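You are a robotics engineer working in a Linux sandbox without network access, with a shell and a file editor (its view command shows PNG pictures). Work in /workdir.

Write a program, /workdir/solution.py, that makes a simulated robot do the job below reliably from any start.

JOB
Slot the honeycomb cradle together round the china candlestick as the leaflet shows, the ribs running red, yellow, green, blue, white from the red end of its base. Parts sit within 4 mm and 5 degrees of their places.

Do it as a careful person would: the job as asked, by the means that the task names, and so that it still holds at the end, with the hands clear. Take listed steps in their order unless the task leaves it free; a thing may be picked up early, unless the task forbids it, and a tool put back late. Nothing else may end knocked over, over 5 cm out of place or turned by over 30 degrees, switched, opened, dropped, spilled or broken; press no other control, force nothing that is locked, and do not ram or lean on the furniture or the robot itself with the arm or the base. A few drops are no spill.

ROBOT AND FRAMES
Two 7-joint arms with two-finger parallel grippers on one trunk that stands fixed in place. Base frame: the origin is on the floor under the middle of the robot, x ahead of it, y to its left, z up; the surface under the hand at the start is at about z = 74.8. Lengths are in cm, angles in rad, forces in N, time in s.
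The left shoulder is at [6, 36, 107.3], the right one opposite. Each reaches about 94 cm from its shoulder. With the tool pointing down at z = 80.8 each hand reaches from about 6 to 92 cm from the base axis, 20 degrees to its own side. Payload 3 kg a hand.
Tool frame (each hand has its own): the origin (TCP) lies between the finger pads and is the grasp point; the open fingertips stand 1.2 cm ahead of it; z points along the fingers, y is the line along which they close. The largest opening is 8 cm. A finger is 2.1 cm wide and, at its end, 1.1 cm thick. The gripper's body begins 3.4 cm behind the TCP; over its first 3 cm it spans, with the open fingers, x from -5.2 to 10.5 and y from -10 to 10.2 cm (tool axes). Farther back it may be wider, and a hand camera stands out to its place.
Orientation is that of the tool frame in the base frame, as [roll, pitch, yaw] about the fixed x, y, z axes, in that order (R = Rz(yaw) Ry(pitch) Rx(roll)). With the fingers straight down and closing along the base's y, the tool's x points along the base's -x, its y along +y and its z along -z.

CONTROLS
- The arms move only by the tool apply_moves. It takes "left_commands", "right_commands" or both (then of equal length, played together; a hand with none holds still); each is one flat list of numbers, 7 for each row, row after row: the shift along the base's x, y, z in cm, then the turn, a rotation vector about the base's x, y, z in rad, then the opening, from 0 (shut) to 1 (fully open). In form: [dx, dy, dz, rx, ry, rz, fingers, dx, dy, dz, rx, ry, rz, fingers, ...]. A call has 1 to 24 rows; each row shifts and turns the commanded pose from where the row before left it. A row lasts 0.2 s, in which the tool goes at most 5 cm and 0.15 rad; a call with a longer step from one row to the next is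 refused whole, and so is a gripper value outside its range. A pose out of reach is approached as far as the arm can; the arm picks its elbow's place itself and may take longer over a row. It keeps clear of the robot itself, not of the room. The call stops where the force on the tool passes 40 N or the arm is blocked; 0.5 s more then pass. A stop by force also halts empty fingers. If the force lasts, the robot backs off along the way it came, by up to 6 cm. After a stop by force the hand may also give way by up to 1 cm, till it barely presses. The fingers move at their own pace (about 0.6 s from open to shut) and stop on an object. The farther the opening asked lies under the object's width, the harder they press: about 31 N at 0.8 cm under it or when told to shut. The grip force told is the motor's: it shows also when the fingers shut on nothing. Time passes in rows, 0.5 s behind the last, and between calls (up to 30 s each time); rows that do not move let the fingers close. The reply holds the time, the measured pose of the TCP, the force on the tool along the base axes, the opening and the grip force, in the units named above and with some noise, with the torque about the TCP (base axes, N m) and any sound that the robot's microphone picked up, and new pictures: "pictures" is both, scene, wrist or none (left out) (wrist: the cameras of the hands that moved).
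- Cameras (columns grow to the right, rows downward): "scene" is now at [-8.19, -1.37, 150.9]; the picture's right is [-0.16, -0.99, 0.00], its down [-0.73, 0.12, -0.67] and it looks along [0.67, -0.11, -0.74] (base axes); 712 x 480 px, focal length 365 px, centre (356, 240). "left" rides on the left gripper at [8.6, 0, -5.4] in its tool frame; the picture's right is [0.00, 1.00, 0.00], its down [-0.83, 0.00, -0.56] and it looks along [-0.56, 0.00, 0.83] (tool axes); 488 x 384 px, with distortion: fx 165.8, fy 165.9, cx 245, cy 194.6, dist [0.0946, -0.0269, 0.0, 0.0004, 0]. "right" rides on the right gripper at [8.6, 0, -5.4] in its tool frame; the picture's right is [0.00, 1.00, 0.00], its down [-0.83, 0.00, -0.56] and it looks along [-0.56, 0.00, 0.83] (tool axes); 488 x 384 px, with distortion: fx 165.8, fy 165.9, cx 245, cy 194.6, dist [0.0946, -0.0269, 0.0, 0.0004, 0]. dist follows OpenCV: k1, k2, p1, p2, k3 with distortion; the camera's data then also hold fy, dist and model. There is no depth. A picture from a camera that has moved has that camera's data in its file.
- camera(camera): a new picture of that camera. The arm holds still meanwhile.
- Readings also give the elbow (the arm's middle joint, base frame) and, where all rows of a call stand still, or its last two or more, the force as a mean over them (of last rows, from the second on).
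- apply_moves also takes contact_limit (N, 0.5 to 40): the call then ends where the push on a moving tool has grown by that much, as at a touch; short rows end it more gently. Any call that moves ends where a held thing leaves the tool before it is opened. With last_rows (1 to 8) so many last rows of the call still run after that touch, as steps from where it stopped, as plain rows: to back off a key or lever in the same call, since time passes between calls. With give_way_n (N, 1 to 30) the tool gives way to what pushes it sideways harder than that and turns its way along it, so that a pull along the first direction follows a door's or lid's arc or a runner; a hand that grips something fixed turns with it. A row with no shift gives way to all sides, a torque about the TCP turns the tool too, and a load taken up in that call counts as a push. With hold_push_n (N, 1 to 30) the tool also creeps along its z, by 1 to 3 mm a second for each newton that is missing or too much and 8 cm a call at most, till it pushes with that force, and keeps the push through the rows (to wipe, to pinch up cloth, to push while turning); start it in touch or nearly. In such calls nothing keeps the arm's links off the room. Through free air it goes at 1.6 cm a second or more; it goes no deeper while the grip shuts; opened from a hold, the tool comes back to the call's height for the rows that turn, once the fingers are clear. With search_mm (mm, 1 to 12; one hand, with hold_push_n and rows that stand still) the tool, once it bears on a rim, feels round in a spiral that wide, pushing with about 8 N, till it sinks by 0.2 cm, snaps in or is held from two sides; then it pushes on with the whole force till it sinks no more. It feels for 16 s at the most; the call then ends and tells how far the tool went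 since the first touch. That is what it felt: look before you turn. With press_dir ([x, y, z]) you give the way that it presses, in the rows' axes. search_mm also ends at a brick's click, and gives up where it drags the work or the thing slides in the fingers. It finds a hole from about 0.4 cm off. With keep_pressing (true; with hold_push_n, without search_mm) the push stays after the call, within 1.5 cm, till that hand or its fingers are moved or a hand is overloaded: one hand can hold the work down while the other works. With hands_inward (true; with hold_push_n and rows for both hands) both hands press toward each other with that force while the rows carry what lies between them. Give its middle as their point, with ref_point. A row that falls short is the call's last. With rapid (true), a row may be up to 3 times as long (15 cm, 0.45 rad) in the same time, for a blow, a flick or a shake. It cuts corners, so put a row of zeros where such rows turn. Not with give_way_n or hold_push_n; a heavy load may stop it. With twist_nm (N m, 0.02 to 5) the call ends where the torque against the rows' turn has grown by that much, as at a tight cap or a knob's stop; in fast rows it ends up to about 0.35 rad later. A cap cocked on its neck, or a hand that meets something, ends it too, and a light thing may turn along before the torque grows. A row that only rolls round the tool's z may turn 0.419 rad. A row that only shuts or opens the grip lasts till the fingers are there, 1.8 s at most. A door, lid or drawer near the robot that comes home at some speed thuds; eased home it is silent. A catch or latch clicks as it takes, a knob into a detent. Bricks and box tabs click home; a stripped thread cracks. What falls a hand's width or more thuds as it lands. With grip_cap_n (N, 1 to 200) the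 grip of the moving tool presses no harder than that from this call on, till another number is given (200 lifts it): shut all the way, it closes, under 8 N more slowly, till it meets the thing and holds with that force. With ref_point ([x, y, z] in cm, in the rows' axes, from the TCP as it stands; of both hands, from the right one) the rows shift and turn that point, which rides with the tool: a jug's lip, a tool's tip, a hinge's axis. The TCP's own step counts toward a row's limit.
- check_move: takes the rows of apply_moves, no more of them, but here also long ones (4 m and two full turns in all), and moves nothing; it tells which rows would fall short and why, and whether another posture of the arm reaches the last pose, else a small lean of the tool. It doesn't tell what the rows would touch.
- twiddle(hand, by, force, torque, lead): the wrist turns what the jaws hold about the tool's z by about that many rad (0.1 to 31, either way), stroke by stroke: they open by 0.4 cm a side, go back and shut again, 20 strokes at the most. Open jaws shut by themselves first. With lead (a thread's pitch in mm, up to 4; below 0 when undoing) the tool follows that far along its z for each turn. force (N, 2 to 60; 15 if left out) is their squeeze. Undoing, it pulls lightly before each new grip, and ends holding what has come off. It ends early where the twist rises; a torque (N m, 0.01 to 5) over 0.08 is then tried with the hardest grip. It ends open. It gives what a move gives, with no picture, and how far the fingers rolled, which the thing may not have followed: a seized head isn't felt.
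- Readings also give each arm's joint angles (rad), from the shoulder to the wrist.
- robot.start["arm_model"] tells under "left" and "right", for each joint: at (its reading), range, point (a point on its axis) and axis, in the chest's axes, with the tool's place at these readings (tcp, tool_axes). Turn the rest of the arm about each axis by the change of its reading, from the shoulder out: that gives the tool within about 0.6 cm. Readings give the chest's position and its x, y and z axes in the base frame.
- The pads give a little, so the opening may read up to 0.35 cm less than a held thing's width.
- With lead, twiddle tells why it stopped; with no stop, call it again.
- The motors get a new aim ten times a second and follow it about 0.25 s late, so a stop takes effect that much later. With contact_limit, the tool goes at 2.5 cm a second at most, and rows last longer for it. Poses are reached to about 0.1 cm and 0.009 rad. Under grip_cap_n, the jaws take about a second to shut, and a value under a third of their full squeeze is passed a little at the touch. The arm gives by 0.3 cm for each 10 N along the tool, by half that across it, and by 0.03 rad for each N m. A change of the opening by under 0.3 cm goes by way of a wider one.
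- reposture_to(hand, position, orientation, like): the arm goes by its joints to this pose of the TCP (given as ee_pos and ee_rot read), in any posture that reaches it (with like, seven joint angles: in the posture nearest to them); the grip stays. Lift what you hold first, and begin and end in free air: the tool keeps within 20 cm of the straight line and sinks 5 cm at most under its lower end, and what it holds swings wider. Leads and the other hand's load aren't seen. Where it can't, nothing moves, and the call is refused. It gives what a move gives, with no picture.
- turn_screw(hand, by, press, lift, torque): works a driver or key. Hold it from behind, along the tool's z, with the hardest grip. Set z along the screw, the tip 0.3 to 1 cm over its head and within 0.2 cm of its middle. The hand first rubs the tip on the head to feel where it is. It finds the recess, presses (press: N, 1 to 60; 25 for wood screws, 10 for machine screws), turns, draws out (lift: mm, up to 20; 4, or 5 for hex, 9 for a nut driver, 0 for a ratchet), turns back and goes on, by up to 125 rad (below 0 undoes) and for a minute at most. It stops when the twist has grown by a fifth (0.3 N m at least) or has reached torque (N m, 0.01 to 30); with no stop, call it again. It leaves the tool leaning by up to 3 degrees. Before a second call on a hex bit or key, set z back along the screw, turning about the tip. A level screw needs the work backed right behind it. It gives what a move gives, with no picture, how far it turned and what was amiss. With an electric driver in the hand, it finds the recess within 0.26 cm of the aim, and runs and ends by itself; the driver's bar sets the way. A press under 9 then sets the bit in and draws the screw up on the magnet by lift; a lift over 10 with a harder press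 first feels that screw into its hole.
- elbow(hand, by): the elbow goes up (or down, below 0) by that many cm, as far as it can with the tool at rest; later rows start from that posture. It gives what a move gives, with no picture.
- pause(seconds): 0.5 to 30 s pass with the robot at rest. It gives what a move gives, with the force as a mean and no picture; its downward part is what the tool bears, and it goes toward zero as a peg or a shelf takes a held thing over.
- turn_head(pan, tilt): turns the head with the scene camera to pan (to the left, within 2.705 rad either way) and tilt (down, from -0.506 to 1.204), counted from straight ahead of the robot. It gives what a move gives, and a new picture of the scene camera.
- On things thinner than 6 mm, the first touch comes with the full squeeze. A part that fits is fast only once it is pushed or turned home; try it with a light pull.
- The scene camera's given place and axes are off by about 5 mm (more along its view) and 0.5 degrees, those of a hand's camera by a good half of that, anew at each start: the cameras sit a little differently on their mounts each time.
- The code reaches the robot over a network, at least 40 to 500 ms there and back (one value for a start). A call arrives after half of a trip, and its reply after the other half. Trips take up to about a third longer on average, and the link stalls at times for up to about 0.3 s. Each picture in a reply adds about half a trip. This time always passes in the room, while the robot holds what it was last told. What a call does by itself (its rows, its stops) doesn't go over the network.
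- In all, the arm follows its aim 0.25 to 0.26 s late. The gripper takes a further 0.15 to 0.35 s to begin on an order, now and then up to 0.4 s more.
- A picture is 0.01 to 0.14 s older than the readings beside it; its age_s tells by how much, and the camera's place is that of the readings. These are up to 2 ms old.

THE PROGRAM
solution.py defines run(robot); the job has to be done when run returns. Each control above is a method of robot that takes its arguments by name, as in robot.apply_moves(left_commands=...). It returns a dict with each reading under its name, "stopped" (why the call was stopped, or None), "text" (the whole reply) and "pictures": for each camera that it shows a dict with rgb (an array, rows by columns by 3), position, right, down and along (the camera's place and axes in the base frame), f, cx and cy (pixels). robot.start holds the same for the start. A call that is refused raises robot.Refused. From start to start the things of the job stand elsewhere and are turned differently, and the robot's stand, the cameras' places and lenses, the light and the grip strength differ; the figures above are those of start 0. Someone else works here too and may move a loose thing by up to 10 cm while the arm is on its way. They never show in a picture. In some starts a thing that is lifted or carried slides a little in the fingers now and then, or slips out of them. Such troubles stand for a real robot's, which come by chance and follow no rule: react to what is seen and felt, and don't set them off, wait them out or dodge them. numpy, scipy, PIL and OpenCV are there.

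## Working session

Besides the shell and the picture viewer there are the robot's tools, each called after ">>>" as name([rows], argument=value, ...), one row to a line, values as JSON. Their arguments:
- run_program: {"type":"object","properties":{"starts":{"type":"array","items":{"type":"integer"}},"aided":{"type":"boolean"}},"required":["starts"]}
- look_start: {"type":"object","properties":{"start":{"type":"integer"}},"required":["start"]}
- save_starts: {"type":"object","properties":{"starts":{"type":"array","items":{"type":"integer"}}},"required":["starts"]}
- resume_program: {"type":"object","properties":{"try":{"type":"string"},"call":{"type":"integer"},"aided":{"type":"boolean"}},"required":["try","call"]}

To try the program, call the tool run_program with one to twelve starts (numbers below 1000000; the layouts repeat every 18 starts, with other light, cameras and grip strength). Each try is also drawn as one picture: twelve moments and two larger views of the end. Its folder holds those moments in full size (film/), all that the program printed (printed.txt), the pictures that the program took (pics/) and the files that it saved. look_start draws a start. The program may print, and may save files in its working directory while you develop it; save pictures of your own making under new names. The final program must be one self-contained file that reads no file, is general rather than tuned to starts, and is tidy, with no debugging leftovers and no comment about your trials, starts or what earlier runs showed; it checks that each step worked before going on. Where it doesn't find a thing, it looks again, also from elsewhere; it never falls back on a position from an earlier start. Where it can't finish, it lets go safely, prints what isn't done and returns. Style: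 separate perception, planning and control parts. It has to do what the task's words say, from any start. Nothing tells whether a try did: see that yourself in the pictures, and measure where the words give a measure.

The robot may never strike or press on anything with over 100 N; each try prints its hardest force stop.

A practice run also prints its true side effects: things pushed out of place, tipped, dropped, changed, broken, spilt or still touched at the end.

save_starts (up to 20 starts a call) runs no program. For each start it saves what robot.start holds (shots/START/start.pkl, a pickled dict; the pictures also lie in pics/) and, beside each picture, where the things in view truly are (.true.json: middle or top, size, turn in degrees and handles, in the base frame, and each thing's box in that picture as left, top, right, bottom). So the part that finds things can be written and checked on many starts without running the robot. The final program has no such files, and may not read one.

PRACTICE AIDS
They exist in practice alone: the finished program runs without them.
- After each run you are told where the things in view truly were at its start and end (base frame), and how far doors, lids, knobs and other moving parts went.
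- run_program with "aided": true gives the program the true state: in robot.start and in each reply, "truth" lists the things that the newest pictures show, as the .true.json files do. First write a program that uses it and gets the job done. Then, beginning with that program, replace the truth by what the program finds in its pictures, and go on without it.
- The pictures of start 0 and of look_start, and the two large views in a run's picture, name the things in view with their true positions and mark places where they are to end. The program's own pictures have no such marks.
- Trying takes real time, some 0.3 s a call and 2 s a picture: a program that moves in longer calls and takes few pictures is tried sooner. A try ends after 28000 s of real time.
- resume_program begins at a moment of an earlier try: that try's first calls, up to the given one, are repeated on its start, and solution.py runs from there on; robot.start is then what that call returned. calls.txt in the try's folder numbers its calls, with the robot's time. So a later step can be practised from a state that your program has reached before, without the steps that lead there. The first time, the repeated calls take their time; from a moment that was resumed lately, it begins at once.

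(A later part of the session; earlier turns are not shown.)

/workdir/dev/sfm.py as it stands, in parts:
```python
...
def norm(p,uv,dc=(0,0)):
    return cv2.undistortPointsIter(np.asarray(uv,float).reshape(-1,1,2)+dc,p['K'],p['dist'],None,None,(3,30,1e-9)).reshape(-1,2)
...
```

View /workdir/v/a.png

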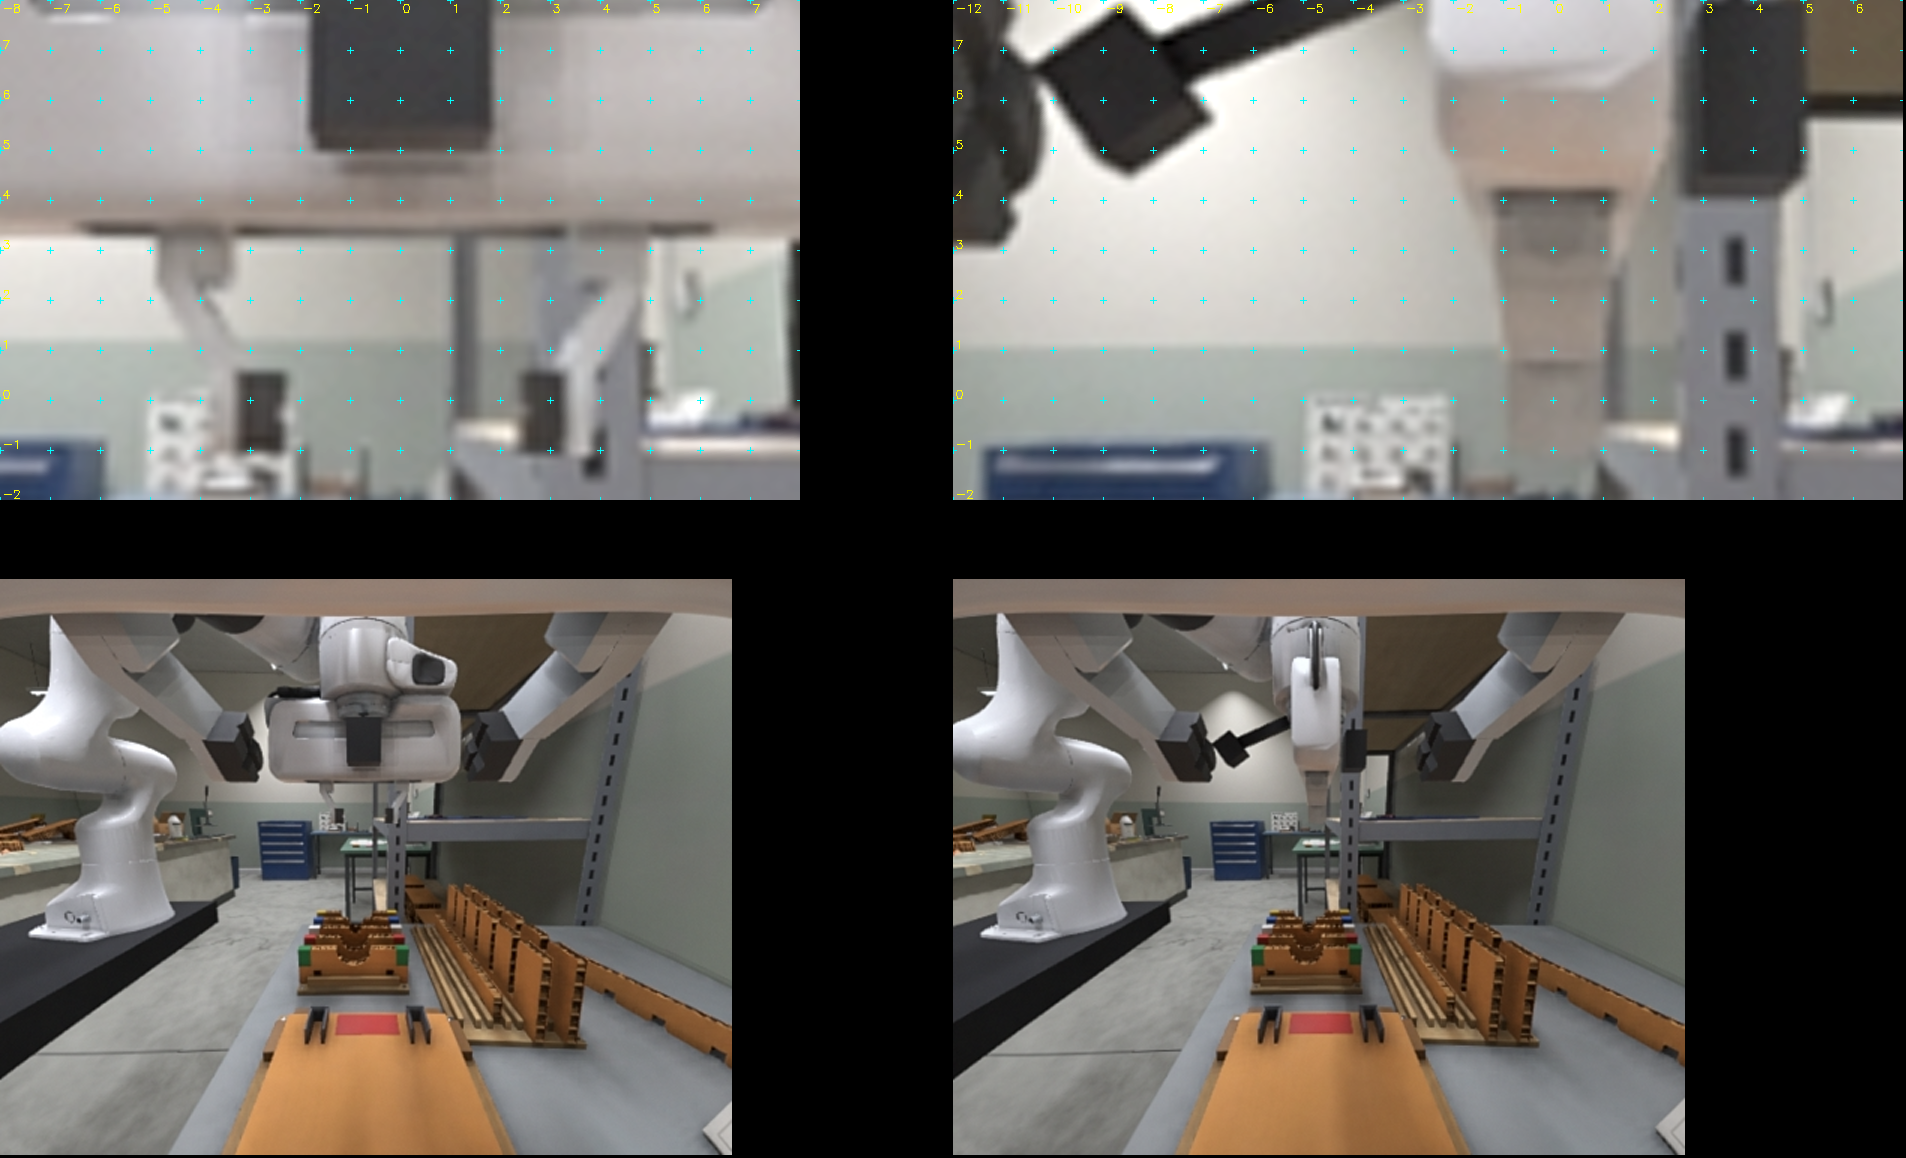

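```bash
cd /workdir; cat > dev/lib1.py <<'EOF'
import numpy as np, pickle, json
from scipy.spatial.transform import Rotation as Rot
DOWN=np.array([[-1,0,0],[0,1,0],[0,0,-1.]])
def rz(a): return Rot.from_euler('z',a,degrees=True).as_matrix()
def ry(a): return Rot.from_euler('y',a,degrees=True).as_matrix()
def rx(a): return Rot.from_euler('x',a,degrees=True).as_matrix()
def T(p,R=np.eye(3)):
    M=np.eye(4);M[:3,:3]=R;M[:3,3]=p;return M
inv=np.linalg.inv
def up(M,dz): M=M.copy();M[2,3]+=dz;return M
class Bot:
    def __init__(s,robot):
        s.r=robot; s.st=dict(robot.start); s.g={'left':1.0,'right':1.0}; s.n=0
        s.aim={h:s.pose(h) for h in s.g}; s.truth=robot.start.get('truth')
    def pose(s,h):
        return T(s.st[h+'_ee_pos'],Rot.from_euler('xyz',s.st[h+'_ee_rot']).as_matrix())
    def upd(s,o):
        s.st.update(o)
        if 'truth' in o: s.truth=o['truth']
        return o
    def rows(s,h,way,step):
        rows=[];A=s.aim[h]
        for B in way:
            d=B[:3,3]-A[:3,3]; w=Rot.from_matrix(B[:3,:3]@A[:3,:3].T).as_rotvec()
            n=int(max(1,np.ceil(np.linalg.norm(d)/step),np.ceil(np.linalg.norm(w)/0.14)))
            rows+=[list(d/n)+list(w/n)+[s.g[h]]]*n; A=B
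        return rows
    def go(s,h,way,g=None,step=4.0,settle=0,tag='',free=True,**kw):
        if not isinstance(way,list): way=[way]
        if g is not None: s.g[h]=g/8
        rows=s.rows(h,way,step)+[[0]*6+[s.g[h]]]*settle
        while rows:
            o=s.upd(s.r.apply_moves(**{h+'_commands':[float(x) for r in rows[:24] for x in r]},**kw)); rows=rows[24:]
            if o['stopped']: break
        P=s.pose(h);B=way[-1]
        e=P[:3,3]-B[:3,3]; w=Rot.from_matrix(P[:3,:3]@B[:3,:3].T).as_rotvec()
        print(f"{o['time_s']:6.1f}",h[0],tag,np.round(B[:3,3],2),'err',np.round(e,2),np.round(w,3),'F',o.get(h+'_mean force',o[h+'_ft_force']),o[h+'_ft_torque'],'w',o[h+'_grip_width'],o[h+'_gripper_force'],'q',np.round(o[h+'_joint angles'],1),'STOP '+o['stopped'] if o['stopped'] else '',[l for l in o['text'].split('\n') if 'sound' in l or 'short' in l or 'heard' in l])
        s.aim[h]=B.copy()
        if o['stopped']: s.aim[h]=T(P[:3,3],B[:3,:3]) if np.linalg.norm(w)<0.03 else P
        elif free and np.linalg.norm(e)>0.4: s.aim[h]=P
        elif free and settle: s.aim[h][:3,3]+=0.3*e
        return o
    def grip(s,h,g,**kw):
        return s.go(h,s.aim[h],g=g,tag='grip',free=False,**kw)
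    def pic(s,c,name):
        o=s.r.camera(camera=c); s.truth=o.get('truth')
        p=o['pictures'][c]; s.n+=1
        pickle.dump({'pic':p,'st':{k:v for k,v in s.st.items() if k not in('pictures',)},'truth':o.get('truth')},open(f'{c[0]}{s.n:03d}_{name}.pkl','wb'))
        return p
    def find(s,name,near=None):
        L=[t for t in s.truth if name in t['name']]
        if near is not None: L.sort(key=lambda t:np.linalg.norm(np.array(t['centre'])-near))
        return L
EOF
cat dev/lib1.py > solution.py; cat >> solution.py <<'EOF'
COL=['red','yellow','green','blue','white']
def reach(h,M):
    D=M[:3,3]-20.7*M[:3,2]-np.array([6,36 if h=='left' else -36,107.3]); a=D@M[:3,2]
    return np.hypot(np.sqrt(D@D-a*a)-8.8,a)
def run(robot):
    b=Bot(robot)
    T0=list(b.truth)
    g=[t for t in T0 if t['name']=='green-taped lower rib'][0]['centre']
    bx,by=g[0]+1.8,g[1]-21.9
    C=T([bx,by,76.4],rz(-90))
    park={'left':T([bx-8,by+30,101],DOWN),'right':T([bx-8,by-32,101],DOWN)}
    for h in park: b.go(h,park[h],settle=1,tag='park')
    b.pic('scene','start')
    def look(h,p,yaw=0,tilt=0,name='sv'):
        M=T(p,rz(yaw)@ry(-tilt)@DOWN)
        while reach(h,M)>70.5: M[0,3]-=0.5
        b.go(h,M,settle=1,tag='look'); b.pic(h,name)
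    for h,s in (('right',-1),('left',1)):
        look(h,[bx+2,by+s*29,95])
        look(h,[bx+15,by+s*25,96])
        look(h,[bx+8,by+s*18,96],yaw=-s*75)
        look(h,[bx+2,by+s*4,93],yaw=-s*30)
        look(h,[bx-2,by+s*6,95],tilt=-25)
        look(h,[bx+8,by+s*20,94],yaw=s*45)
        b.go(h,park[h])
    def tr(name,near):
        t=b.find(name,near)
        return (t[0]['centre'],t[0]['yaw'],t[0]['tilt']) if t else None
    def transfer(h,name,P,G,Q,height,hover,lift_z,stop_above=0.0,open_w=1.8,tag=''):
        print('=====',name)
        pick=P@G; place=Q@G
        b.go(h,[up(pick,lift_z-P[2,3]),up(pick,3.5)],g=open_w,settle=1,tag='pre'); b.pic(h,tag+'_pre')
        b.go(h,pick,step=1.0,settle=2,tag='down',free=False)
        b.grip(h,0); b.pic(h,tag+'_held')
        print('   truth',tr(name,pick[:3,3]))
        b.go(h,up(pick,2),step=1.0,tag='lift')
        b.go(h,[up(pick,lift_z-P[2,3]),up(place,lift_z-Q[2,3]),up(place,hover)],settle=1,tag='hover'); b.pic(h,tag+'_hover')
        exp=(b.pose(h)@inv(G)@[0,0,height/2,1])[:3]
        print('   expect',exp.round(2),'truth',tr(name,exp))
        o=b.go(h,up(place,stop_above),step=0.5,contact_limit=8,settle=2,tag='insert',free=False)
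        b.pic(h,tag+'_in')
        b.grip(h,open_w)
        b.go(h,up(b.aim[h],8),step=2,settle=1,tag='clear'); b.pic(h,tag+'_after')
        exp=(Q@[0,0,height/2,1])[:3]
        print('   target',exp.round(2),'truth',tr(name,exp))
    def pose_of(t):
        c=t['centre']; y=t['yaw']
        return T([c[0],c[1],t['foot_top_z'][0]],rz(y))
    def grasp(a,hh,tilt=0,flip=False):
        return T([a,0,hh],ry(-tilt)@(rz(180) if flip else np.eye(3))@DOWN)
    # walls: part x = -Y
    walls=sorted([t for t in T0 if 'wall' in t['name']],key=lambda t:t['centre'][0])
    for w,side in zip(walls,(5,-5)):
        G=grasp(-2.25,8.5)
        transfer('left','wall',pose_of(w),G,C@T([0,side,0]),9.2,3.0,86,tag='wall')
    for k,c in enumerate(COL):
        t=[t for t in T0 if t['name']==c+'-taped lower rib'][0]
        if k in (0,1): G=grasp(-3.3,4.7); st=1.3
        else: G=grasp(-6.9,4.1,22,True); st=0.0
        if k==2:
            M=b.aim['left']; b.go('left',[T(park['left'][:3,3],rz(-90)@DOWN),T(park['left'][:3,3],rz(-170)@DOWN)])
        transfer('left',c+'-taped lower',pose_of(t),G,C@T([-9+4.5*k,0,0],rz(90)),5,10.0,87.5,st,tag='lo_'+c)
    b.go('left',[T(park['left'][:3,3],rz(-90)@DOWN),park['left']])
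    # candlestick
    t=[t for t in T0 if 'cand' in t['name']][0]
    P=T(t['centre'],rz(-90)); G=T([-10.2,0,0.3],rz(180)@DOWN); Q=C@T([0,0,5]); h='right'
    pick=P@G; place=Q@G
    b.go(h,[up(pick,14),up(pick,6)],g=6,settle=1,tag='pre'); b.pic(h,'cs_pre')
    b.go(h,pick,step=1.5,settle=2,free=False); b.grip(h,0); b.pic(h,'cs_held')
    b.go(h,up(pick,3),step=0.7,settle=4,tag='lift'); print(tr('cand',None))
    b.go(h,[up(pick,11.5),up(place,8.5)],step=2,settle=3,tag='hover'); b.pic(h,'cs_hover'); print(tr('cand',None))
    b.go(h,up(place,0.0),step=0.4,contact_limit=6,settle=2,tag='insert',free=False); b.pic(h,'cs_in'); print(tr('cand',None))
    b.grip(h,b.st[h+'_grip_width']+0.5); print(tr('cand',None))
    b.go(h,up(b.aim[h],10),step=1,settle=1,tag='clear'); b.pic(h,'cs_after'); print('target',Q[:3,3],tr('cand',None))
    for k,c in enumerate(COL):
        t=[t for t in T0 if t['name']==c+'-taped upper rib'][0]
        transfer('right',c+'-taped upper',pose_of(t),grasp(0,4.5),C@T([-9+4.5*k,0,5],rz(90)),5.2,5.0,88,tag='up_'+c)
    b.go('right',park['right'])
    rails=sorted([t for t in T0 if 'rail' in t['name']],key=lambda t:t['centre'][0])
    for r,side in zip(rails,(2.8,-2.8)):
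        P=pose_of(r)
        if P[1,0]>0: P=P@T([0,0,0],rz(180))
        for a,ti in ((-3,0),(-6,0),(-8,10),(-10,20),(-10.3,30),(-10.3,40)):
            G=grasp(a,2.7,ti,ti>0)
            if reach('left',P@G)<71: break
        if ti>0: b.go('left',[T(park['left'][:3,3],DOWN),T(park['left'][:3,3],rz(70)@DOWN)])
        transfer('left','rail',P,G,C@T([0,side,8.3]),3.6,3.0,90,tag='rail')
    b.go('left',park['left'])
    b.pic('scene','end')
EOF
```

```text
(no output)
```

>>> run_program(starts=[5,13,17,10], aided=true)

```text
start 5: the program ran to its end; ended at 305 s after 229 calls; force stops 2, the hardest at 50 N; side effects: none; picture: runs/005_start5/film.png
truly, at the start (base frame, cm): slotted side wall middle [75.6, 16.5, 79.4], turned -90.0 degrees; slotted top rail middle [69.4, 16.5, 76.6], turned -90.0 degrees; slotted side wall middle [78.7, 16.5, 79.4], turned -90.0 degrees; slotted top rail middle [72.5, 16.5, 76.6], turned -90.0 degrees; red-taped lower rib middle [56.5, 15.7, 77.3], turned 0.0 degrees; yellow-taped lower rib middle [56.5, 25.6, 77.3], turned 0.0 degrees; green-taped lower rib middle [56.5, 12.4, 77.3], turned 0.0 degrees; blue-taped lower rib middle [56.5, 22.3, 77.3], turned 0.0 degrees; white-taped lower rib middle [56.5, 19.0, 77.3], turned 0.0 degrees; red-taped upper rib middle [56.5, -34.7, 77.4], turned 0.0 degrees; yellow-taped upper rib middle [56.5, -44.6, 77.4], turned 0.0 degrees; green-taped upper rib middle [56.5, -38.0, 77.4], turned 0.0 degrees; blue-taped upper rib middle [56.5, -31.4, 77.4], turned 0.0 degrees; white-taped upper rib middle [56.5, -41.3, 77.4], turned 0.0 degrees; china candlestick middle [71.5, -36.7, 78.3], turned -9.0 degrees; cradle base middle [58.3, -9.5, 76.3], turned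 -90.0 degrees
truly, at the end (base frame, cm): slotted side wall middle [63.2, -9.5, 80.9], turned -90.0 degrees; slotted top rail middle [61.0, -9.5, 86.1], turned -90.0 degrees; slotted side wall middle [53.3, -9.5, 80.9], turned -90.0 degrees; slotted top rail middle [55.4, -9.5, 86.1], turned -90.0 degrees; red-taped lower rib middle [58.2, -0.5, 78.8], turned 0.0 degrees; yellow-taped lower rib middle [58.2, -5.0, 78.8], turned 0.0 degrees; green-taped lower rib middle [58.3, -9.5, 78.8], turned 0.0 degrees; blue-taped lower rib middle [58.3, -14.0, 78.8], turned 0.0 degrees; white-taped lower rib middle [58.3, -18.5, 78.8], turned 0.0 degrees; red-taped upper rib middle [58.2, -0.5, 83.9], turned 0.0 degrees; yellow-taped upper rib middle [58.2, -5.0, 83.9], turned 0.0 degrees; green-taped upper rib middle [58.2, -9.5, 83.9], turned 0.0 degrees; blue-taped upper rib middle [56.3, -31.4, 77.4], turned 0.0 degrees; white-taped upper rib middle [58.2, -18.5, 83.9], turned 0.0 degrees; china candlestick middle [58.3, -9.7, 81.2], turned 0.0 degrees; cradle base middle [58.2, -9.5, 76.3], turned -90.0 degrees
.7  0.1  1.6 -0.1  0.9 -0.9] STOP stopped in row 8 (left hand): the force on the tool changed by as much as was asked; the commanded pose now lies on the row's line, as far along as the tool got []
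 284.7 l grip [61.   -6.38 87.69] err [0.   0.   0.01] [-0.007  0.002 -0.004] F [0.18, -0.12, 0.4] [-0.01, -0.02, 0.0] w 1.8 0.0 q [ 0.5  0.7  0.1  1.6 -0.1  0.9 -0.9]  []
 286.3 l clear [61.   -6.38 95.69] err [-0.02 -0.01 -0.08] [-0.008  0.002 -0.004] F [1.3, 0.2, -0.1] [-0.01, 0.02, -0.01] w 1.8 0.0 q [ 0.5  0.6  0.1  1.6 -0.1  1.  -0.9]  []
   target [61.1 -9.5 86.5] truth ([61.0, -9.4, 86.1], -90.0, 0)
===== rail
 289.4 l pre [72.5 19.5 81. ] err [ 0.13  0.   -0.02] [-0.007  0.002 -0.004] F [-1.1, 0.4, -0.4] [0.03, 0.03, 0.03] w 1.8 0.1 q [ 0.2  0.8  0.1  1.6 -0.1  0.7 -1.3]  []
 291.3 l down [72.5 19.5 77.5] err [ 0.04 -0.02  0.03] [-0.007  0.002 -0.004] F [-0.06, -0.03, 0.35] [0.04, 0.02, 0.02] w 1.8 0.0 q [ 0.2  0.8  0.1  1.6 -0.   0.7 -1.3]  []
 292.4 l grip [72.5 19.5 77.5] err [ 0.03 -0.02  0.03] [-0.007  0.002 -0.004] F [0.05, -0.12, 0.11] [-0.02, 0.02, -0.02] w 0.9 39.6 q [ 0.2  0.8  0.1  1.6 -0.   0.7 -1.3]  []
   truth ([72.5, 16.5, 76.6], -90.0, 0)
 293.5 l lift [72.5 19.5 79.5] err [-0.02 -0.05 -0.04] [-0.007  0.002 -0.004] F [0.2, -0.9, -0.5] [-0.02, 0.0, 0.02] w 0.9 40.2 q [ 0.2  0.8  0.1  1.6 -0.   0.7 -1.3]  []
 296.9 l hover [55.5 -6.5 90.4] err [ 0.07  0.02 -0.01] [-0.012  0.002 -0.003] F [0.1, 0.2, -0.8] [-0.01, 0.02, -0.01] w 0.9 39.9 q [ 0.6  0.5  0.2  1.8 -0.1  0.8 -0.8]  []
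   expect [55.56 -9.49 89.53] truth ([55.5, -9.5, 89.5], -90.0, 0)
 299.1 l insert [55.5 -6.5 87.4] err [0.02 0.03 0.32] [-0.012  0.002 -0.003] F [-1.2, -0.1, 0.4] [-0.01, -0.03, 0.02] w 0.9 39.9 q [ 0.6  0.6  0.2  1.8 -0.1  0.8 -0.8] STOP stopped in row 7 (left hand): the force on the tool changed by as much as was asked; the commanded pose now lies on the row's line, as far along as the tool got []
 300.6 l grip [55.52 -6.47 87.72] err [0. 0. 0.] [-0.012  0.002 -0.003] F [0.07, -0.09, 0.07] [0.0, 0.01, 0.01] w 1.8 0.0 q [ 0.6  0.6  0.2  1.8 -0.1  0.8 -0.8]  []
 302.1 l clear [55.52 -6.47 95.72] err [-0.05 -0.01 -0.12] [-0.012  0.002 -0.003] F [-0.3, -0.3, -0.2] [0.01, -0.03, -0.01] w 1.8 0.0 q [ 0.5  0.4  0.2  1.8 -0.1  0.9 -0.8]  []
   target [55.5 -9.5 86.5] truth ([55.4, -9.5, 86.1], -90.0, 0)
 305.2 l  [ 50.3  20.5 101. ] err [ 0.06  0.03 -0.01] [-0.    -0.016 -0.004] F [-1.0, -0.4, -0.5] [0.0, -0.02, 0.0] w 1.8 0.0 q [ 0.4 -0.2 -0.   2.4 -0.   0.9  0.3]  []

start 13: the program ran to its end; ended at 381 s after 229 calls; force stops 1, the hardest at 40 N; side effects: none; picture: runs/005_start13/film.png
truly, at the start (base frame, cm): slotted side wall middle [75.6, 16.5, 79.4], turned -90.0 degrees; slotted top rail middle [69.4, 16.5, 76.6], turned -90.0 degrees; slotted side wall middle [78.7, 16.5, 79.4], turned -90.0 degrees; slotted top rail middle [72.5, 16.5, 76.6], turned -90.0 degrees; red-taped lower rib middle [56.5, 15.7, 77.3], turned 0.0 degrees; yellow-taped lower rib middle [56.5, 25.6, 77.3], turned 0.0 degrees; green-taped lower rib middle [56.5, 12.4, 77.3], turned 0.0 degrees; blue-taped lower rib middle [56.5, 22.3, 77.3], turned 0.0 degrees; white-taped lower rib middle [56.5, 19.0, 77.3], turned 0.0 degrees; red-taped upper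 rib middle [56.5, -34.7, 77.4], turned 0.0 degrees; yellow-taped upper rib middle [56.5, -44.6, 77.4], turned 0.0 degrees; green-taped upper rib middle [56.5, -38.0, 77.4], turned 0.0 degrees; blue-taped upper rib middle [56.5, -31.4, 77.4], turned 0.0 degrees; white-taped upper rib middle [56.5, -41.3, 77.4], turned 0.0 degrees; china candlestick middle [71.5, -36.7, 78.3], turned -9.0 degrees; cradle base middle [58.3, -9.5, 76.3], turned -90.0 degrees
truly, at the end (base frame, cm): slotted side wall middle [63.3, -9.6, 80.9], turned -90.0 degrees; slotted top rail middle [61.1, -3.6, 87.3], turned -90.0 degrees; slotted side wall middle [53.3, -9.6, 80.9], turned -90.0 degrees; slotted top rail middle [55.5, -9.5, 86.1], turned -90.0 degrees; red-taped lower rib middle [58.3, -0.6, 78.8], turned 0.0 degrees; yellow-taped lower rib middle [58.3, -5.1, 78.8], turned 0.0 degrees; green-taped lower rib middle [58.3, -9.6, 78.8], turned 0.0 degrees; blue-taped lower rib middle [58.3, -14.1, 78.8], turned 0.0 degrees; white-taped lower rib middle [58.3, -18.6, 78.8], turned 0.0 degrees; red-taped upper rib middle [58.3, -0.6, 83.9], turned 0.0 degrees; yellow-taped upper rib middle [58.3, -5.1, 83.9], turned 0.0 degrees; green-taped upper rib middle [58.3, -9.6, 83.9], turned 0.0 degrees; blue-taped upper rib middle [55.5, -31.4, 77.4], turned 0.0 degrees; white-taped upper rib middle [58.3, -18.6, 83.9], turned 0.0 degrees; china candlestick middle [74.5, -2.9, 76.8], turned -135.0 degrees; cradle base middle [58.3, -9.6, 76.3], turned -90.0 degrees
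-0.2  0.9 -0.8] STOP stopped in row 7 (left hand): the force on the tool changed by as much as was asked; the commanded pose now lies on the row's line, as far along as the tool got []
 355.2 l grip [61.06 -6.49 88.66] err [ 0.    0.   -0.01] [ 0.004 -0.002  0.   ] F [-0.06, -0.1, 0.4] [0.0, 0.0, 0.0] w 1.79 0.1 q [ 0.5  0.7  0.2  1.6 -0.2  0.9 -0.8]  []
 357.1 l clear [61.06 -6.49 96.66] err [-0.1  -0.13 -0.03] [ 0.002 -0.002  0.   ] F [-0.3, 0.4, -0.1] [-0.03, 0.0, 0.02] w 1.79 0.0 q [ 0.5  0.6  0.2  1.6 -0.1  1.  -0.8]  []
   target [61.1 -9.5 86.5] truth ([61.0, -3.6, 87.3], -90.0, 0)
===== rail
 360.8 l pre [72.5 19.5 81. ] err [ 0.07 -0.01 -0.03] [ 0.002 -0.002 -0.002] F [0.1, -0.8, 0.2] [0.01, -0.02, -0.01] w 1.79 0.0 q [ 0.1  0.8  0.1  1.6 -0.1  0.7 -1.2]  []
 363.4 l down [72.5 19.5 77.5] err [-0.08  0.01 -0.04] [ 0.002 -0.002 -0.002] F [0.06, 0.16, 0.08] [0.01, 0.02, -0.03] w 1.79 0.0 q [ 0.1  0.8  0.1  1.6 -0.1  0.7 -1.2]  []
 364.7 l grip [72.5 19.5 77.5] err [-0.08  0.01 -0.04] [ 0.004 -0.002  0.   ] F [-0.04, 0.2, 0.06] [0.0, 0.01, -0.01] w 0.87 42.4 q [ 0.1  0.8  0.1  1.6 -0.1  0.7 -1.2]  []
   truth ([72.4, 16.5, 76.6], -90.0, 0)
 366.4 l lift [72.5 19.5 79.5] err [ 0.03  0.   -0.06] [ 0.002 -0.002  0.   ] F [0.4, -0.5, -0.1] [0.0, -0.01, -0.01] w 0.87 42.9 q [ 0.1  0.8  0.1  1.6 -0.1  0.7 -1.2]  []
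 370.1 l hover [55.5 -6.5 90.4] err [-0.19 -0.01 -0.11] [ 0.002 -0.002 -0.002] F [0.4, 0.0, -1.1] [-0.03, -0.01, 0.01] w 0.87 43.3 q [ 0.5  0.5  0.2  1.8 -0.2  0.8 -0.8]  []
   expect [55.31 -9.51 89.38] truth ([55.3, -9.5, 89.4], -90.0, 0)
 373.0 l insert [55.5 -6.5 87.4] err [ 0.08 -0.03  0.29] [ 0.004 -0.002  0.   ] F [0.6, 0.4, 0.7] [0.01, 0.01, -0.03] w 0.87 43.0 q [ 0.5  0.6  0.2  1.8 -0.2  0.8 -0.7] STOP stopped in row 7 (left hand): the force on the tool changed by as much as was asked; the commanded pose now lies on the row's line, as far along as the tool got []
 374.9 l grip [55.58 -6.53 87.69] err [0.   0.   0.01] [ 0.004 -0.002  0.   ] F [-0.09, 0.03, 0.44] [-0.01, -0.02, 0.01] w 1.79 0.1 q [ 0.5  0.6  0.2  1.8 -0.2  0.8 -0.7]  []
 376.8 l clear [55.58 -6.53 95.69] err [ 0.   -0.14 -0.03] [ 0.002 -0.002  0.   ] F [-0.5, 0.3, -0.2] [-0.02, -0.01, -0.01] w 1.79 0.1 q [ 0.5  0.4  0.3  1.8 -0.1  0.9 -0.8]  []
   target [55.5 -9.5 86.5] truth ([55.5, -9.5, 86.1], -90.0, 0)
 380.6 l  [ 50.3  20.5 101. ] err [-0.12  0.19 -0.03] [-0.001  0.003  0.004] F [0.4, 0.1, 0.3] [0.0, 0.01, 0.02] w 1.79 0.0 q [ 0.3 -0.2  0.   2.4  0.   0.9  0.3]  []

start 17: the program ran to its end; ended at 302 s after 229 calls; force stops 0; side effects: none; picture: runs/005_start17/film.png
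truly, at the start (base frame, cm): slotted side wall middle [75.5, 26.5, 79.4], turned -90.0 degrees; slotted top rail middle [69.3, 26.5, 76.6], turned -90.0 degrees; slotted side wall middle [78.6, 26.5, 79.4], turned -90.0 degrees; slotted top rail middle [72.4, 26.5, 76.6], turned -90.0 degrees; red-taped lower rib middle [56.5, 25.7, 77.3], turned 0.0 degrees; yellow-taped lower rib middle [56.5, 35.6, 77.3], turned 0.0 degrees; green-taped lower rib middle [56.5, 22.4, 77.3], turned 0.0 degrees; blue-taped lower rib middle [56.5, 32.3, 77.3], turned 0.0 degrees; white-taped lower rib middle [56.5, 29.0, 77.3], turned 0.0 degrees; red-taped upper rib middle [56.5, -24.7, 77.4], turned 0.0 degrees; yellow-taped upper rib middle [56.5, -34.6, 77.4], turned 0.0 degrees; green-taped upper rib middle [56.5, -28.0, 77.4], turned 0.0 degrees; blue-taped upper rib middle [56.5, -21.4, 77.4], turned 0.0 degrees; white-taped upper rib middle [56.5, -31.3, 77.4], turned 0.0 degrees; china candlestick middle [71.5, -26.7, 78.3], turned -9.0 degrees; cradle base middle [58.3, 0.5, 76.3], turned -90.0 degrees
truly, at the end (base frame, cm): slotted side wall middle [63.3, 0.5, 80.9], turned -90.0 degrees; slotted top rail middle [61.2, 0.5, 86.1], turned -90.0 degrees; slotted side wall middle [53.3, 0.5, 80.9], turned -90.0 degrees; slotted top rail middle [55.6, 0.5, 86.1], turned -90.0 degrees; red-taped lower rib middle [58.3, 9.5, 78.8], turned 0.0 degrees; yellow-taped lower rib middle [58.3, 5.0, 78.8], turned 0.0 degrees; green-taped lower rib middle [58.3, 0.5, 78.8], turned 0.0 degrees; blue-taped lower rib middle [58.3, -4.0, 78.8], turned 0.0 degrees; white-taped lower rib middle [58.3, -8.5, 78.8], turned 0.0 degrees; red-taped upper rib middle [58.5, 9.5, 83.9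], turned 0.0 degrees; yellow-taped upper rib middle [58.4, 5.0, 83.9], turned 0.0 degrees; green-taped upper rib middle [58.4, 0.5, 83.9], turned 0.0 degrees; blue-taped upper rib middle [56.5, -21.5, 77.4], turned 0.0 degrees; white-taped upper rib middle [58.3, -8.5, 83.9], turned 0.0 degrees; china candlestick middle [58.3, 0.2, 81.2], turned -3.0 degrees; cradle base middle [58.3, 0.5, 76.3], turned -90.0 degrees
 0.013 -0.006] F [-0.3, -1.2, 0.1] [0.0, -0.03, -0.01] w 0.93 26.5 q [ 0.4  0.5  0.2  1.9 -0.1  0.8 -1. ]  []
   expect [61.1   0.67 89.48] truth ([61.1, 0.7, 89.0], -90.0, 1)
 279.9 l insert [61.1  3.5 87.4] err [ 0.06 -0.04  0.27] [ 0.     0.011 -0.004] F [-1.48, -0.12, 5.87] [0.03, -0.01, 0.01] w 0.93 27.2 q [ 0.4  0.5  0.2  1.9 -0.1  0.8 -1. ]  []
 281.6 l grip [61.1  3.5 87.4] err [ 0.06 -0.03  0.28] [ 0.     0.013 -0.004] F [-0.35, -0.2, 0.7] [0.01, -0.04, 0.03] w 1.81 0.1 q [ 0.4  0.5  0.2  1.9 -0.1  0.8 -1. ]  []
 283.2 l clear [61.1  3.5 95.4] err [-0.05 -0.01 -0.05] [ 0.     0.013 -0.004] F [-0.1, -0.4, 0.2] [0.01, 0.02, 0.0] w 1.81 0.0 q [ 0.3  0.4  0.2  1.8 -0.1  0.9 -1. ]  []
   target [61.1  0.5 86.5] truth ([61.2, 0.5, 86.1], -91.0, 0)
===== rail
 286.2 l pre [72.4 29.5 81. ] err [ 0.01  0.01 -0.09] [ 0.     0.013 -0.004] F [0.8, 0.8, -0.2] [-0.02, -0.02, 0.02] w 1.81 0.0 q [ 0.   0.7  0.1  1.7 -0.1  0.7 -1.4]  []
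 288.1 l down [72.4 29.5 77.5] err [-0.04  0.02 -0.02] [ 0.     0.013 -0.004] F [0.0, 0.06, -0.16] [-0.05, -0.01, 0.01] w 1.81 0.0 q [ 0.   0.8  0.1  1.7 -0.1  0.7 -1.4]  []
 289.2 l grip [72.4 29.5 77.5] err [-0.04  0.02 -0.02] [ 0.     0.013 -0.004] F [0.07, -0.05, -0.21] [-0.01, 0.03, 0.03] w 0.9 27.2 q [ 0.   0.8  0.1  1.7 -0.1  0.7 -1.4]  []
   truth ([72.4, 26.5, 76.6], -90.0, 0)
 290.2 l lift [72.4 29.5 79.5] err [-0.02 -0.06  0.07] [ 0.     0.013 -0.004] F [-0.4, -0.2, -0.1] [0.07, 0.02, 0.02] w 0.91 27.1 q [ 0.   0.7  0.1  1.7 -0.1  0.7 -1.4]  []
 293.6 l hover [55.5  3.5 90.4] err [ 0.02 -0.06 -0.12] [ 0.     0.013 -0.004] F [-0.3, -0.9, 0.3] [-0.02, -0.02, 0.01] w 0.91 26.7 q [ 0.4  0.4  0.2  2.  -0.1  0.7 -0.9]  []
   expect [55.5   0.44 89.38] truth ([55.5, 0.5, 89.4], -90.0, 0)
 295.8 l insert [55.5  3.5 87.4] err [ 0.04 -0.05  0.22] [ 0.002  0.013 -0.002] F [-0.88, -0.08, 4.55] [0.09, 0.02, 0.04] w 0.91 27.0 q [ 0.4  0.4  0.2  2.1 -0.1  0.7 -0.9]  []
 297.5 l grip [55.5  3.5 87.4] err [ 0.04 -0.06  0.22] [ 0.     0.013 -0.004] F [0.16, -0.08, 0.24] [-0.01, -0.01, 0.02] w 1.84 0.0 q [ 0.4  0.4  0.2  2.1 -0.1  0.7 -0.9]  []
 299.1 l clear [55.5  3.5 95.4] err [-0.01  0.07  0.04] [ 0.     0.013 -0.004] F [0.5, -0.6, -0.2] [0.0, 0.02, -0.05] w 1.84 0.1 q [ 0.3  0.3  0.3  2.  -0.1  0.9 -0.9]  []
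   target [55.5  0.5 86.5] truth ([55.6, 0.5, 86.1], -90.0, 0)
 302.1 l  [ 50.3  30.5 101. ] err [-0.01  0.04  0.06] [-0.016 -0.005  0.002] F [0.4, 0.2, 0.5] [0.0, 0.0, -0.02] w 1.84 0.1 q [ 0.1 -0.2  0.   2.5  0.   0.9  0.1]  []

start 10: the program ran to its end; ended at 360 s after 229 calls; force stops 0; side effects: none; picture: runs/005_start10/film.png
truly, at the start (base frame, cm): slotted side wall middle [80.5, 26.5, 79.4], turned -90.0 degrees; slotted top rail middle [74.3, 26.5, 76.6], turned -90.0 degrees; slotted side wall middle [83.6, 26.5, 79.4], turned -90.0 degrees; slotted top rail middle [77.4, 26.5, 76.6], turned -90.0 degrees; red-taped lower rib middle [61.5, 25.7, 77.3], turned 0.0 degrees; yellow-taped lower rib middle [61.5, 35.6, 77.3], turned 0.0 degrees; green-taped lower rib middle [61.5, 22.4, 77.3], turned 0.0 degrees; blue-taped lower rib middle [61.5, 32.3, 77.3], turned 0.0 degrees; white-taped lower rib middle [61.5, 29.0, 77.3], turned 0.0 degrees; red-taped upper rib middle [61.5, -24.7, 77.4], turned 0.0 degrees; yellow-taped upper rib middle [61.5, -34.6, 77.4], turned 0.0 degrees; green-taped upper rib middle [61.5, -28.0, 77.4], turned 0.0 degrees; blue-taped upper rib middle [61.5, -21.4, 77.4], turned 0.0 degrees; white-taped upper rib middle [61.5, -31.3, 77.4], turned 0.0 degrees; china candlestick middle [76.5, -26.7, 78.3], turned -9.0 degrees; cradle base middle [63.3, 0.5, 76.3], turned -90.0 degrees
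truly, at the end (base frame, cm): slotted side wall middle [68.3, 0.5, 80.9], turned -90.0 degrees; slotted top rail middle [66.1, 0.4, 86.1], turned -90.0 degrees; slotted side wall middle [58.3, 0.5, 80.9], turned -90.0 degrees; slotted top rail middle [60.5, 0.5, 86.1], turned -90.0 degrees; red-taped lower rib middle [63.3, 9.4, 78.8], turned 0.0 degrees; yellow-taped lower rib middle [63.3, 4.9, 78.8], turned 0.0 degrees; green-taped lower rib middle [63.2, 0.4, 78.8], turned 0.0 degrees; blue-taped lower rib middle [63.3, -4.1, 78.8], turned 0.0 degrees; white-taped lower rib middle [63.3, -8.6, 78.8], turned 0.0 degrees; red-taped upper rib middle [63.3, 9.5, 83.9], turned 0.0 degrees; yellow-taped upper rib middle [63.3, 5.0, 83.9], turned 0.0 degrees; green-taped upper rib middle [63.3, 0.4, 83.9], turned 0.0 degrees; blue-taped upper rib middle [61.6, -21.0, 77.4], turned 0.0 degrees; white-taped upper rib middle [63.3, -8.5, 83.9], turned 0.0 degrees; china candlestick middle [63.3, 0.0, 81.3], turned -18.0 degrees; cradle base middle [63.3, 0.4, 76.3], turned -90.0 degrees
4] [-0.    -0.002 -0.002] F [-0.4, -0.2, 0.0] [0.0, 0.02, -0.04] w 0.92 33.0 q [ 0.2  0.6  0.4  1.6 -0.3  0.9 -0.9]  []
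   expect [66.34  0.72 89.16] truth ([66.3, 0.6, 88.7], -90.0, 1)
 333.5 l insert [66.1  3.5 87.4] err [-0.14  0.16  0.27] [ 0.002 -0.002  0.001] F [0.64, -0.31, 2.85] [-0.01, 0.03, 0.07] w 0.91 33.1 q [ 0.2  0.7  0.4  1.7 -0.3  0.9 -0.9]  []
 335.3 l grip [66.1  3.5 87.4] err [-0.17  0.12  0.26] [ 0.003 -0.002  0.001] F [0.6, -0.4, 3.06] [0.02, 0.06, 0.01] w 1.81 0.0 q [ 0.2  0.7  0.4  1.7 -0.3  0.9 -0.9]  []
 337.1 l clear [66.1  3.5 95.4] err [-0.26  0.18  0.13] [ 0.002 -0.002  0.001] F [0.4, 0.0, -0.3] [0.01, -0.03, -0.03] w 1.81 0.0 q [ 0.2  0.6  0.4  1.6 -0.3  1.  -0.9]  []
   target [66.1  0.5 86.5] truth ([66.0, 0.4, 86.1], -90.0, 0)
===== rail
 340.6 l pre [77.4 29.5 81. ] err [-0.18  0.08  0.23] [ 0.003 -0.002  0.001] F [-0.8, 0.0, 0.4] [-0.05, 0.0, 0.01] w 1.81 0.0 q [-0.1  0.9  0.3  1.5 -0.3  0.8 -1.3]  []
 342.9 l down [77.4 29.5 77.5] err [-0.13  0.08  0.27] [ 0.003 -0.002  0.001] F [0.48, -0.35, 0.08] [-0.01, 0.01, 0.03] w 1.81 0.1 q [-0.1  0.9  0.2  1.5 -0.3  0.8 -1.3]  []
 344.3 l grip [77.4 29.5 77.5] err [-0.11  0.07  0.29] [ 0.002 -0.004  0.   ] F [0.35, 0.0, 0.24] [-0.03, -0.02, -0.01] w 0.92 33.0 q [-0.1  0.9  0.2  1.5 -0.3  0.8 -1.3]  []
   truth ([77.3, 26.5, 76.6], -90.0, 1)
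 346.1 l lift [77.4 29.5 79.5] err [ 0.1  -0.02  0.21] [ 0.003 -0.004  0.001] F [0.1, 0.4, 0.4] [-0.01, 0.02, 0.01] w 0.92 32.3 q [-0.1  0.9  0.3  1.5 -0.3  0.8 -1.3]  []
 349.6 l hover [60.5  3.5 90.4] err [-0.26 -0.08 -0.11] [ 0.002 -0.002  0.001] F [0.0, 0.0, -1.3] [0.0, -0.01, 0.0] w 0.92 33.1 q [ 0.2  0.5  0.4  1.9 -0.3  0.8 -0.9]  []
   expect [60.25  0.42 89.38] truth ([60.3, 0.4, 89.1], -90.0, 1)
 352.5 l insert [60.5  3.5 87.4] err [-0.09  0.05  0.29] [ 0.003 -0.002  0.001] F [-0.71, -0.25, 1.92] [0.03, 0.04, 0.01] w 0.92 32.9 q [ 0.2  0.5  0.4  1.9 -0.3  0.8 -0.8]  []
 354.2 l grip [60.5  3.5 87.4] err [-0.07  0.04  0.28] [0.003 0.001 0.001] F [-0.6, 0.17, 2.75] [-0.01, 0.09, -0.04] w 1.84 0.2 q [ 0.2  0.5  0.4  1.9 -0.3  0.8 -0.8]  []
 355.9 l clear [60.5  3.5 95.4] err [-0.16  0.01  0.2 ] [ 0.003 -0.002  0.001] F [-0.1, 0.1, 0.1] [-0.03, 0.03, 0.02] w 1.82 0.1 q [ 0.1  0.4  0.4  1.9 -0.2  0.9 -0.9]  []
   target [60.5  0.5 86.5] truth ([60.5, 0.5, 86.1], -90.0, 0)
 359.6 l  [ 55.3  30.5 101. ] err [-0.07 -0.22  0.16] [-0.006 -0.002  0.007] F [0.2, -0.5, 0.7] [0.02, -0.02, 0.01] w 1.82 0.1 q [-0.1 -0.1  0.2  2.3  0.   0.9  0.1]  []
```

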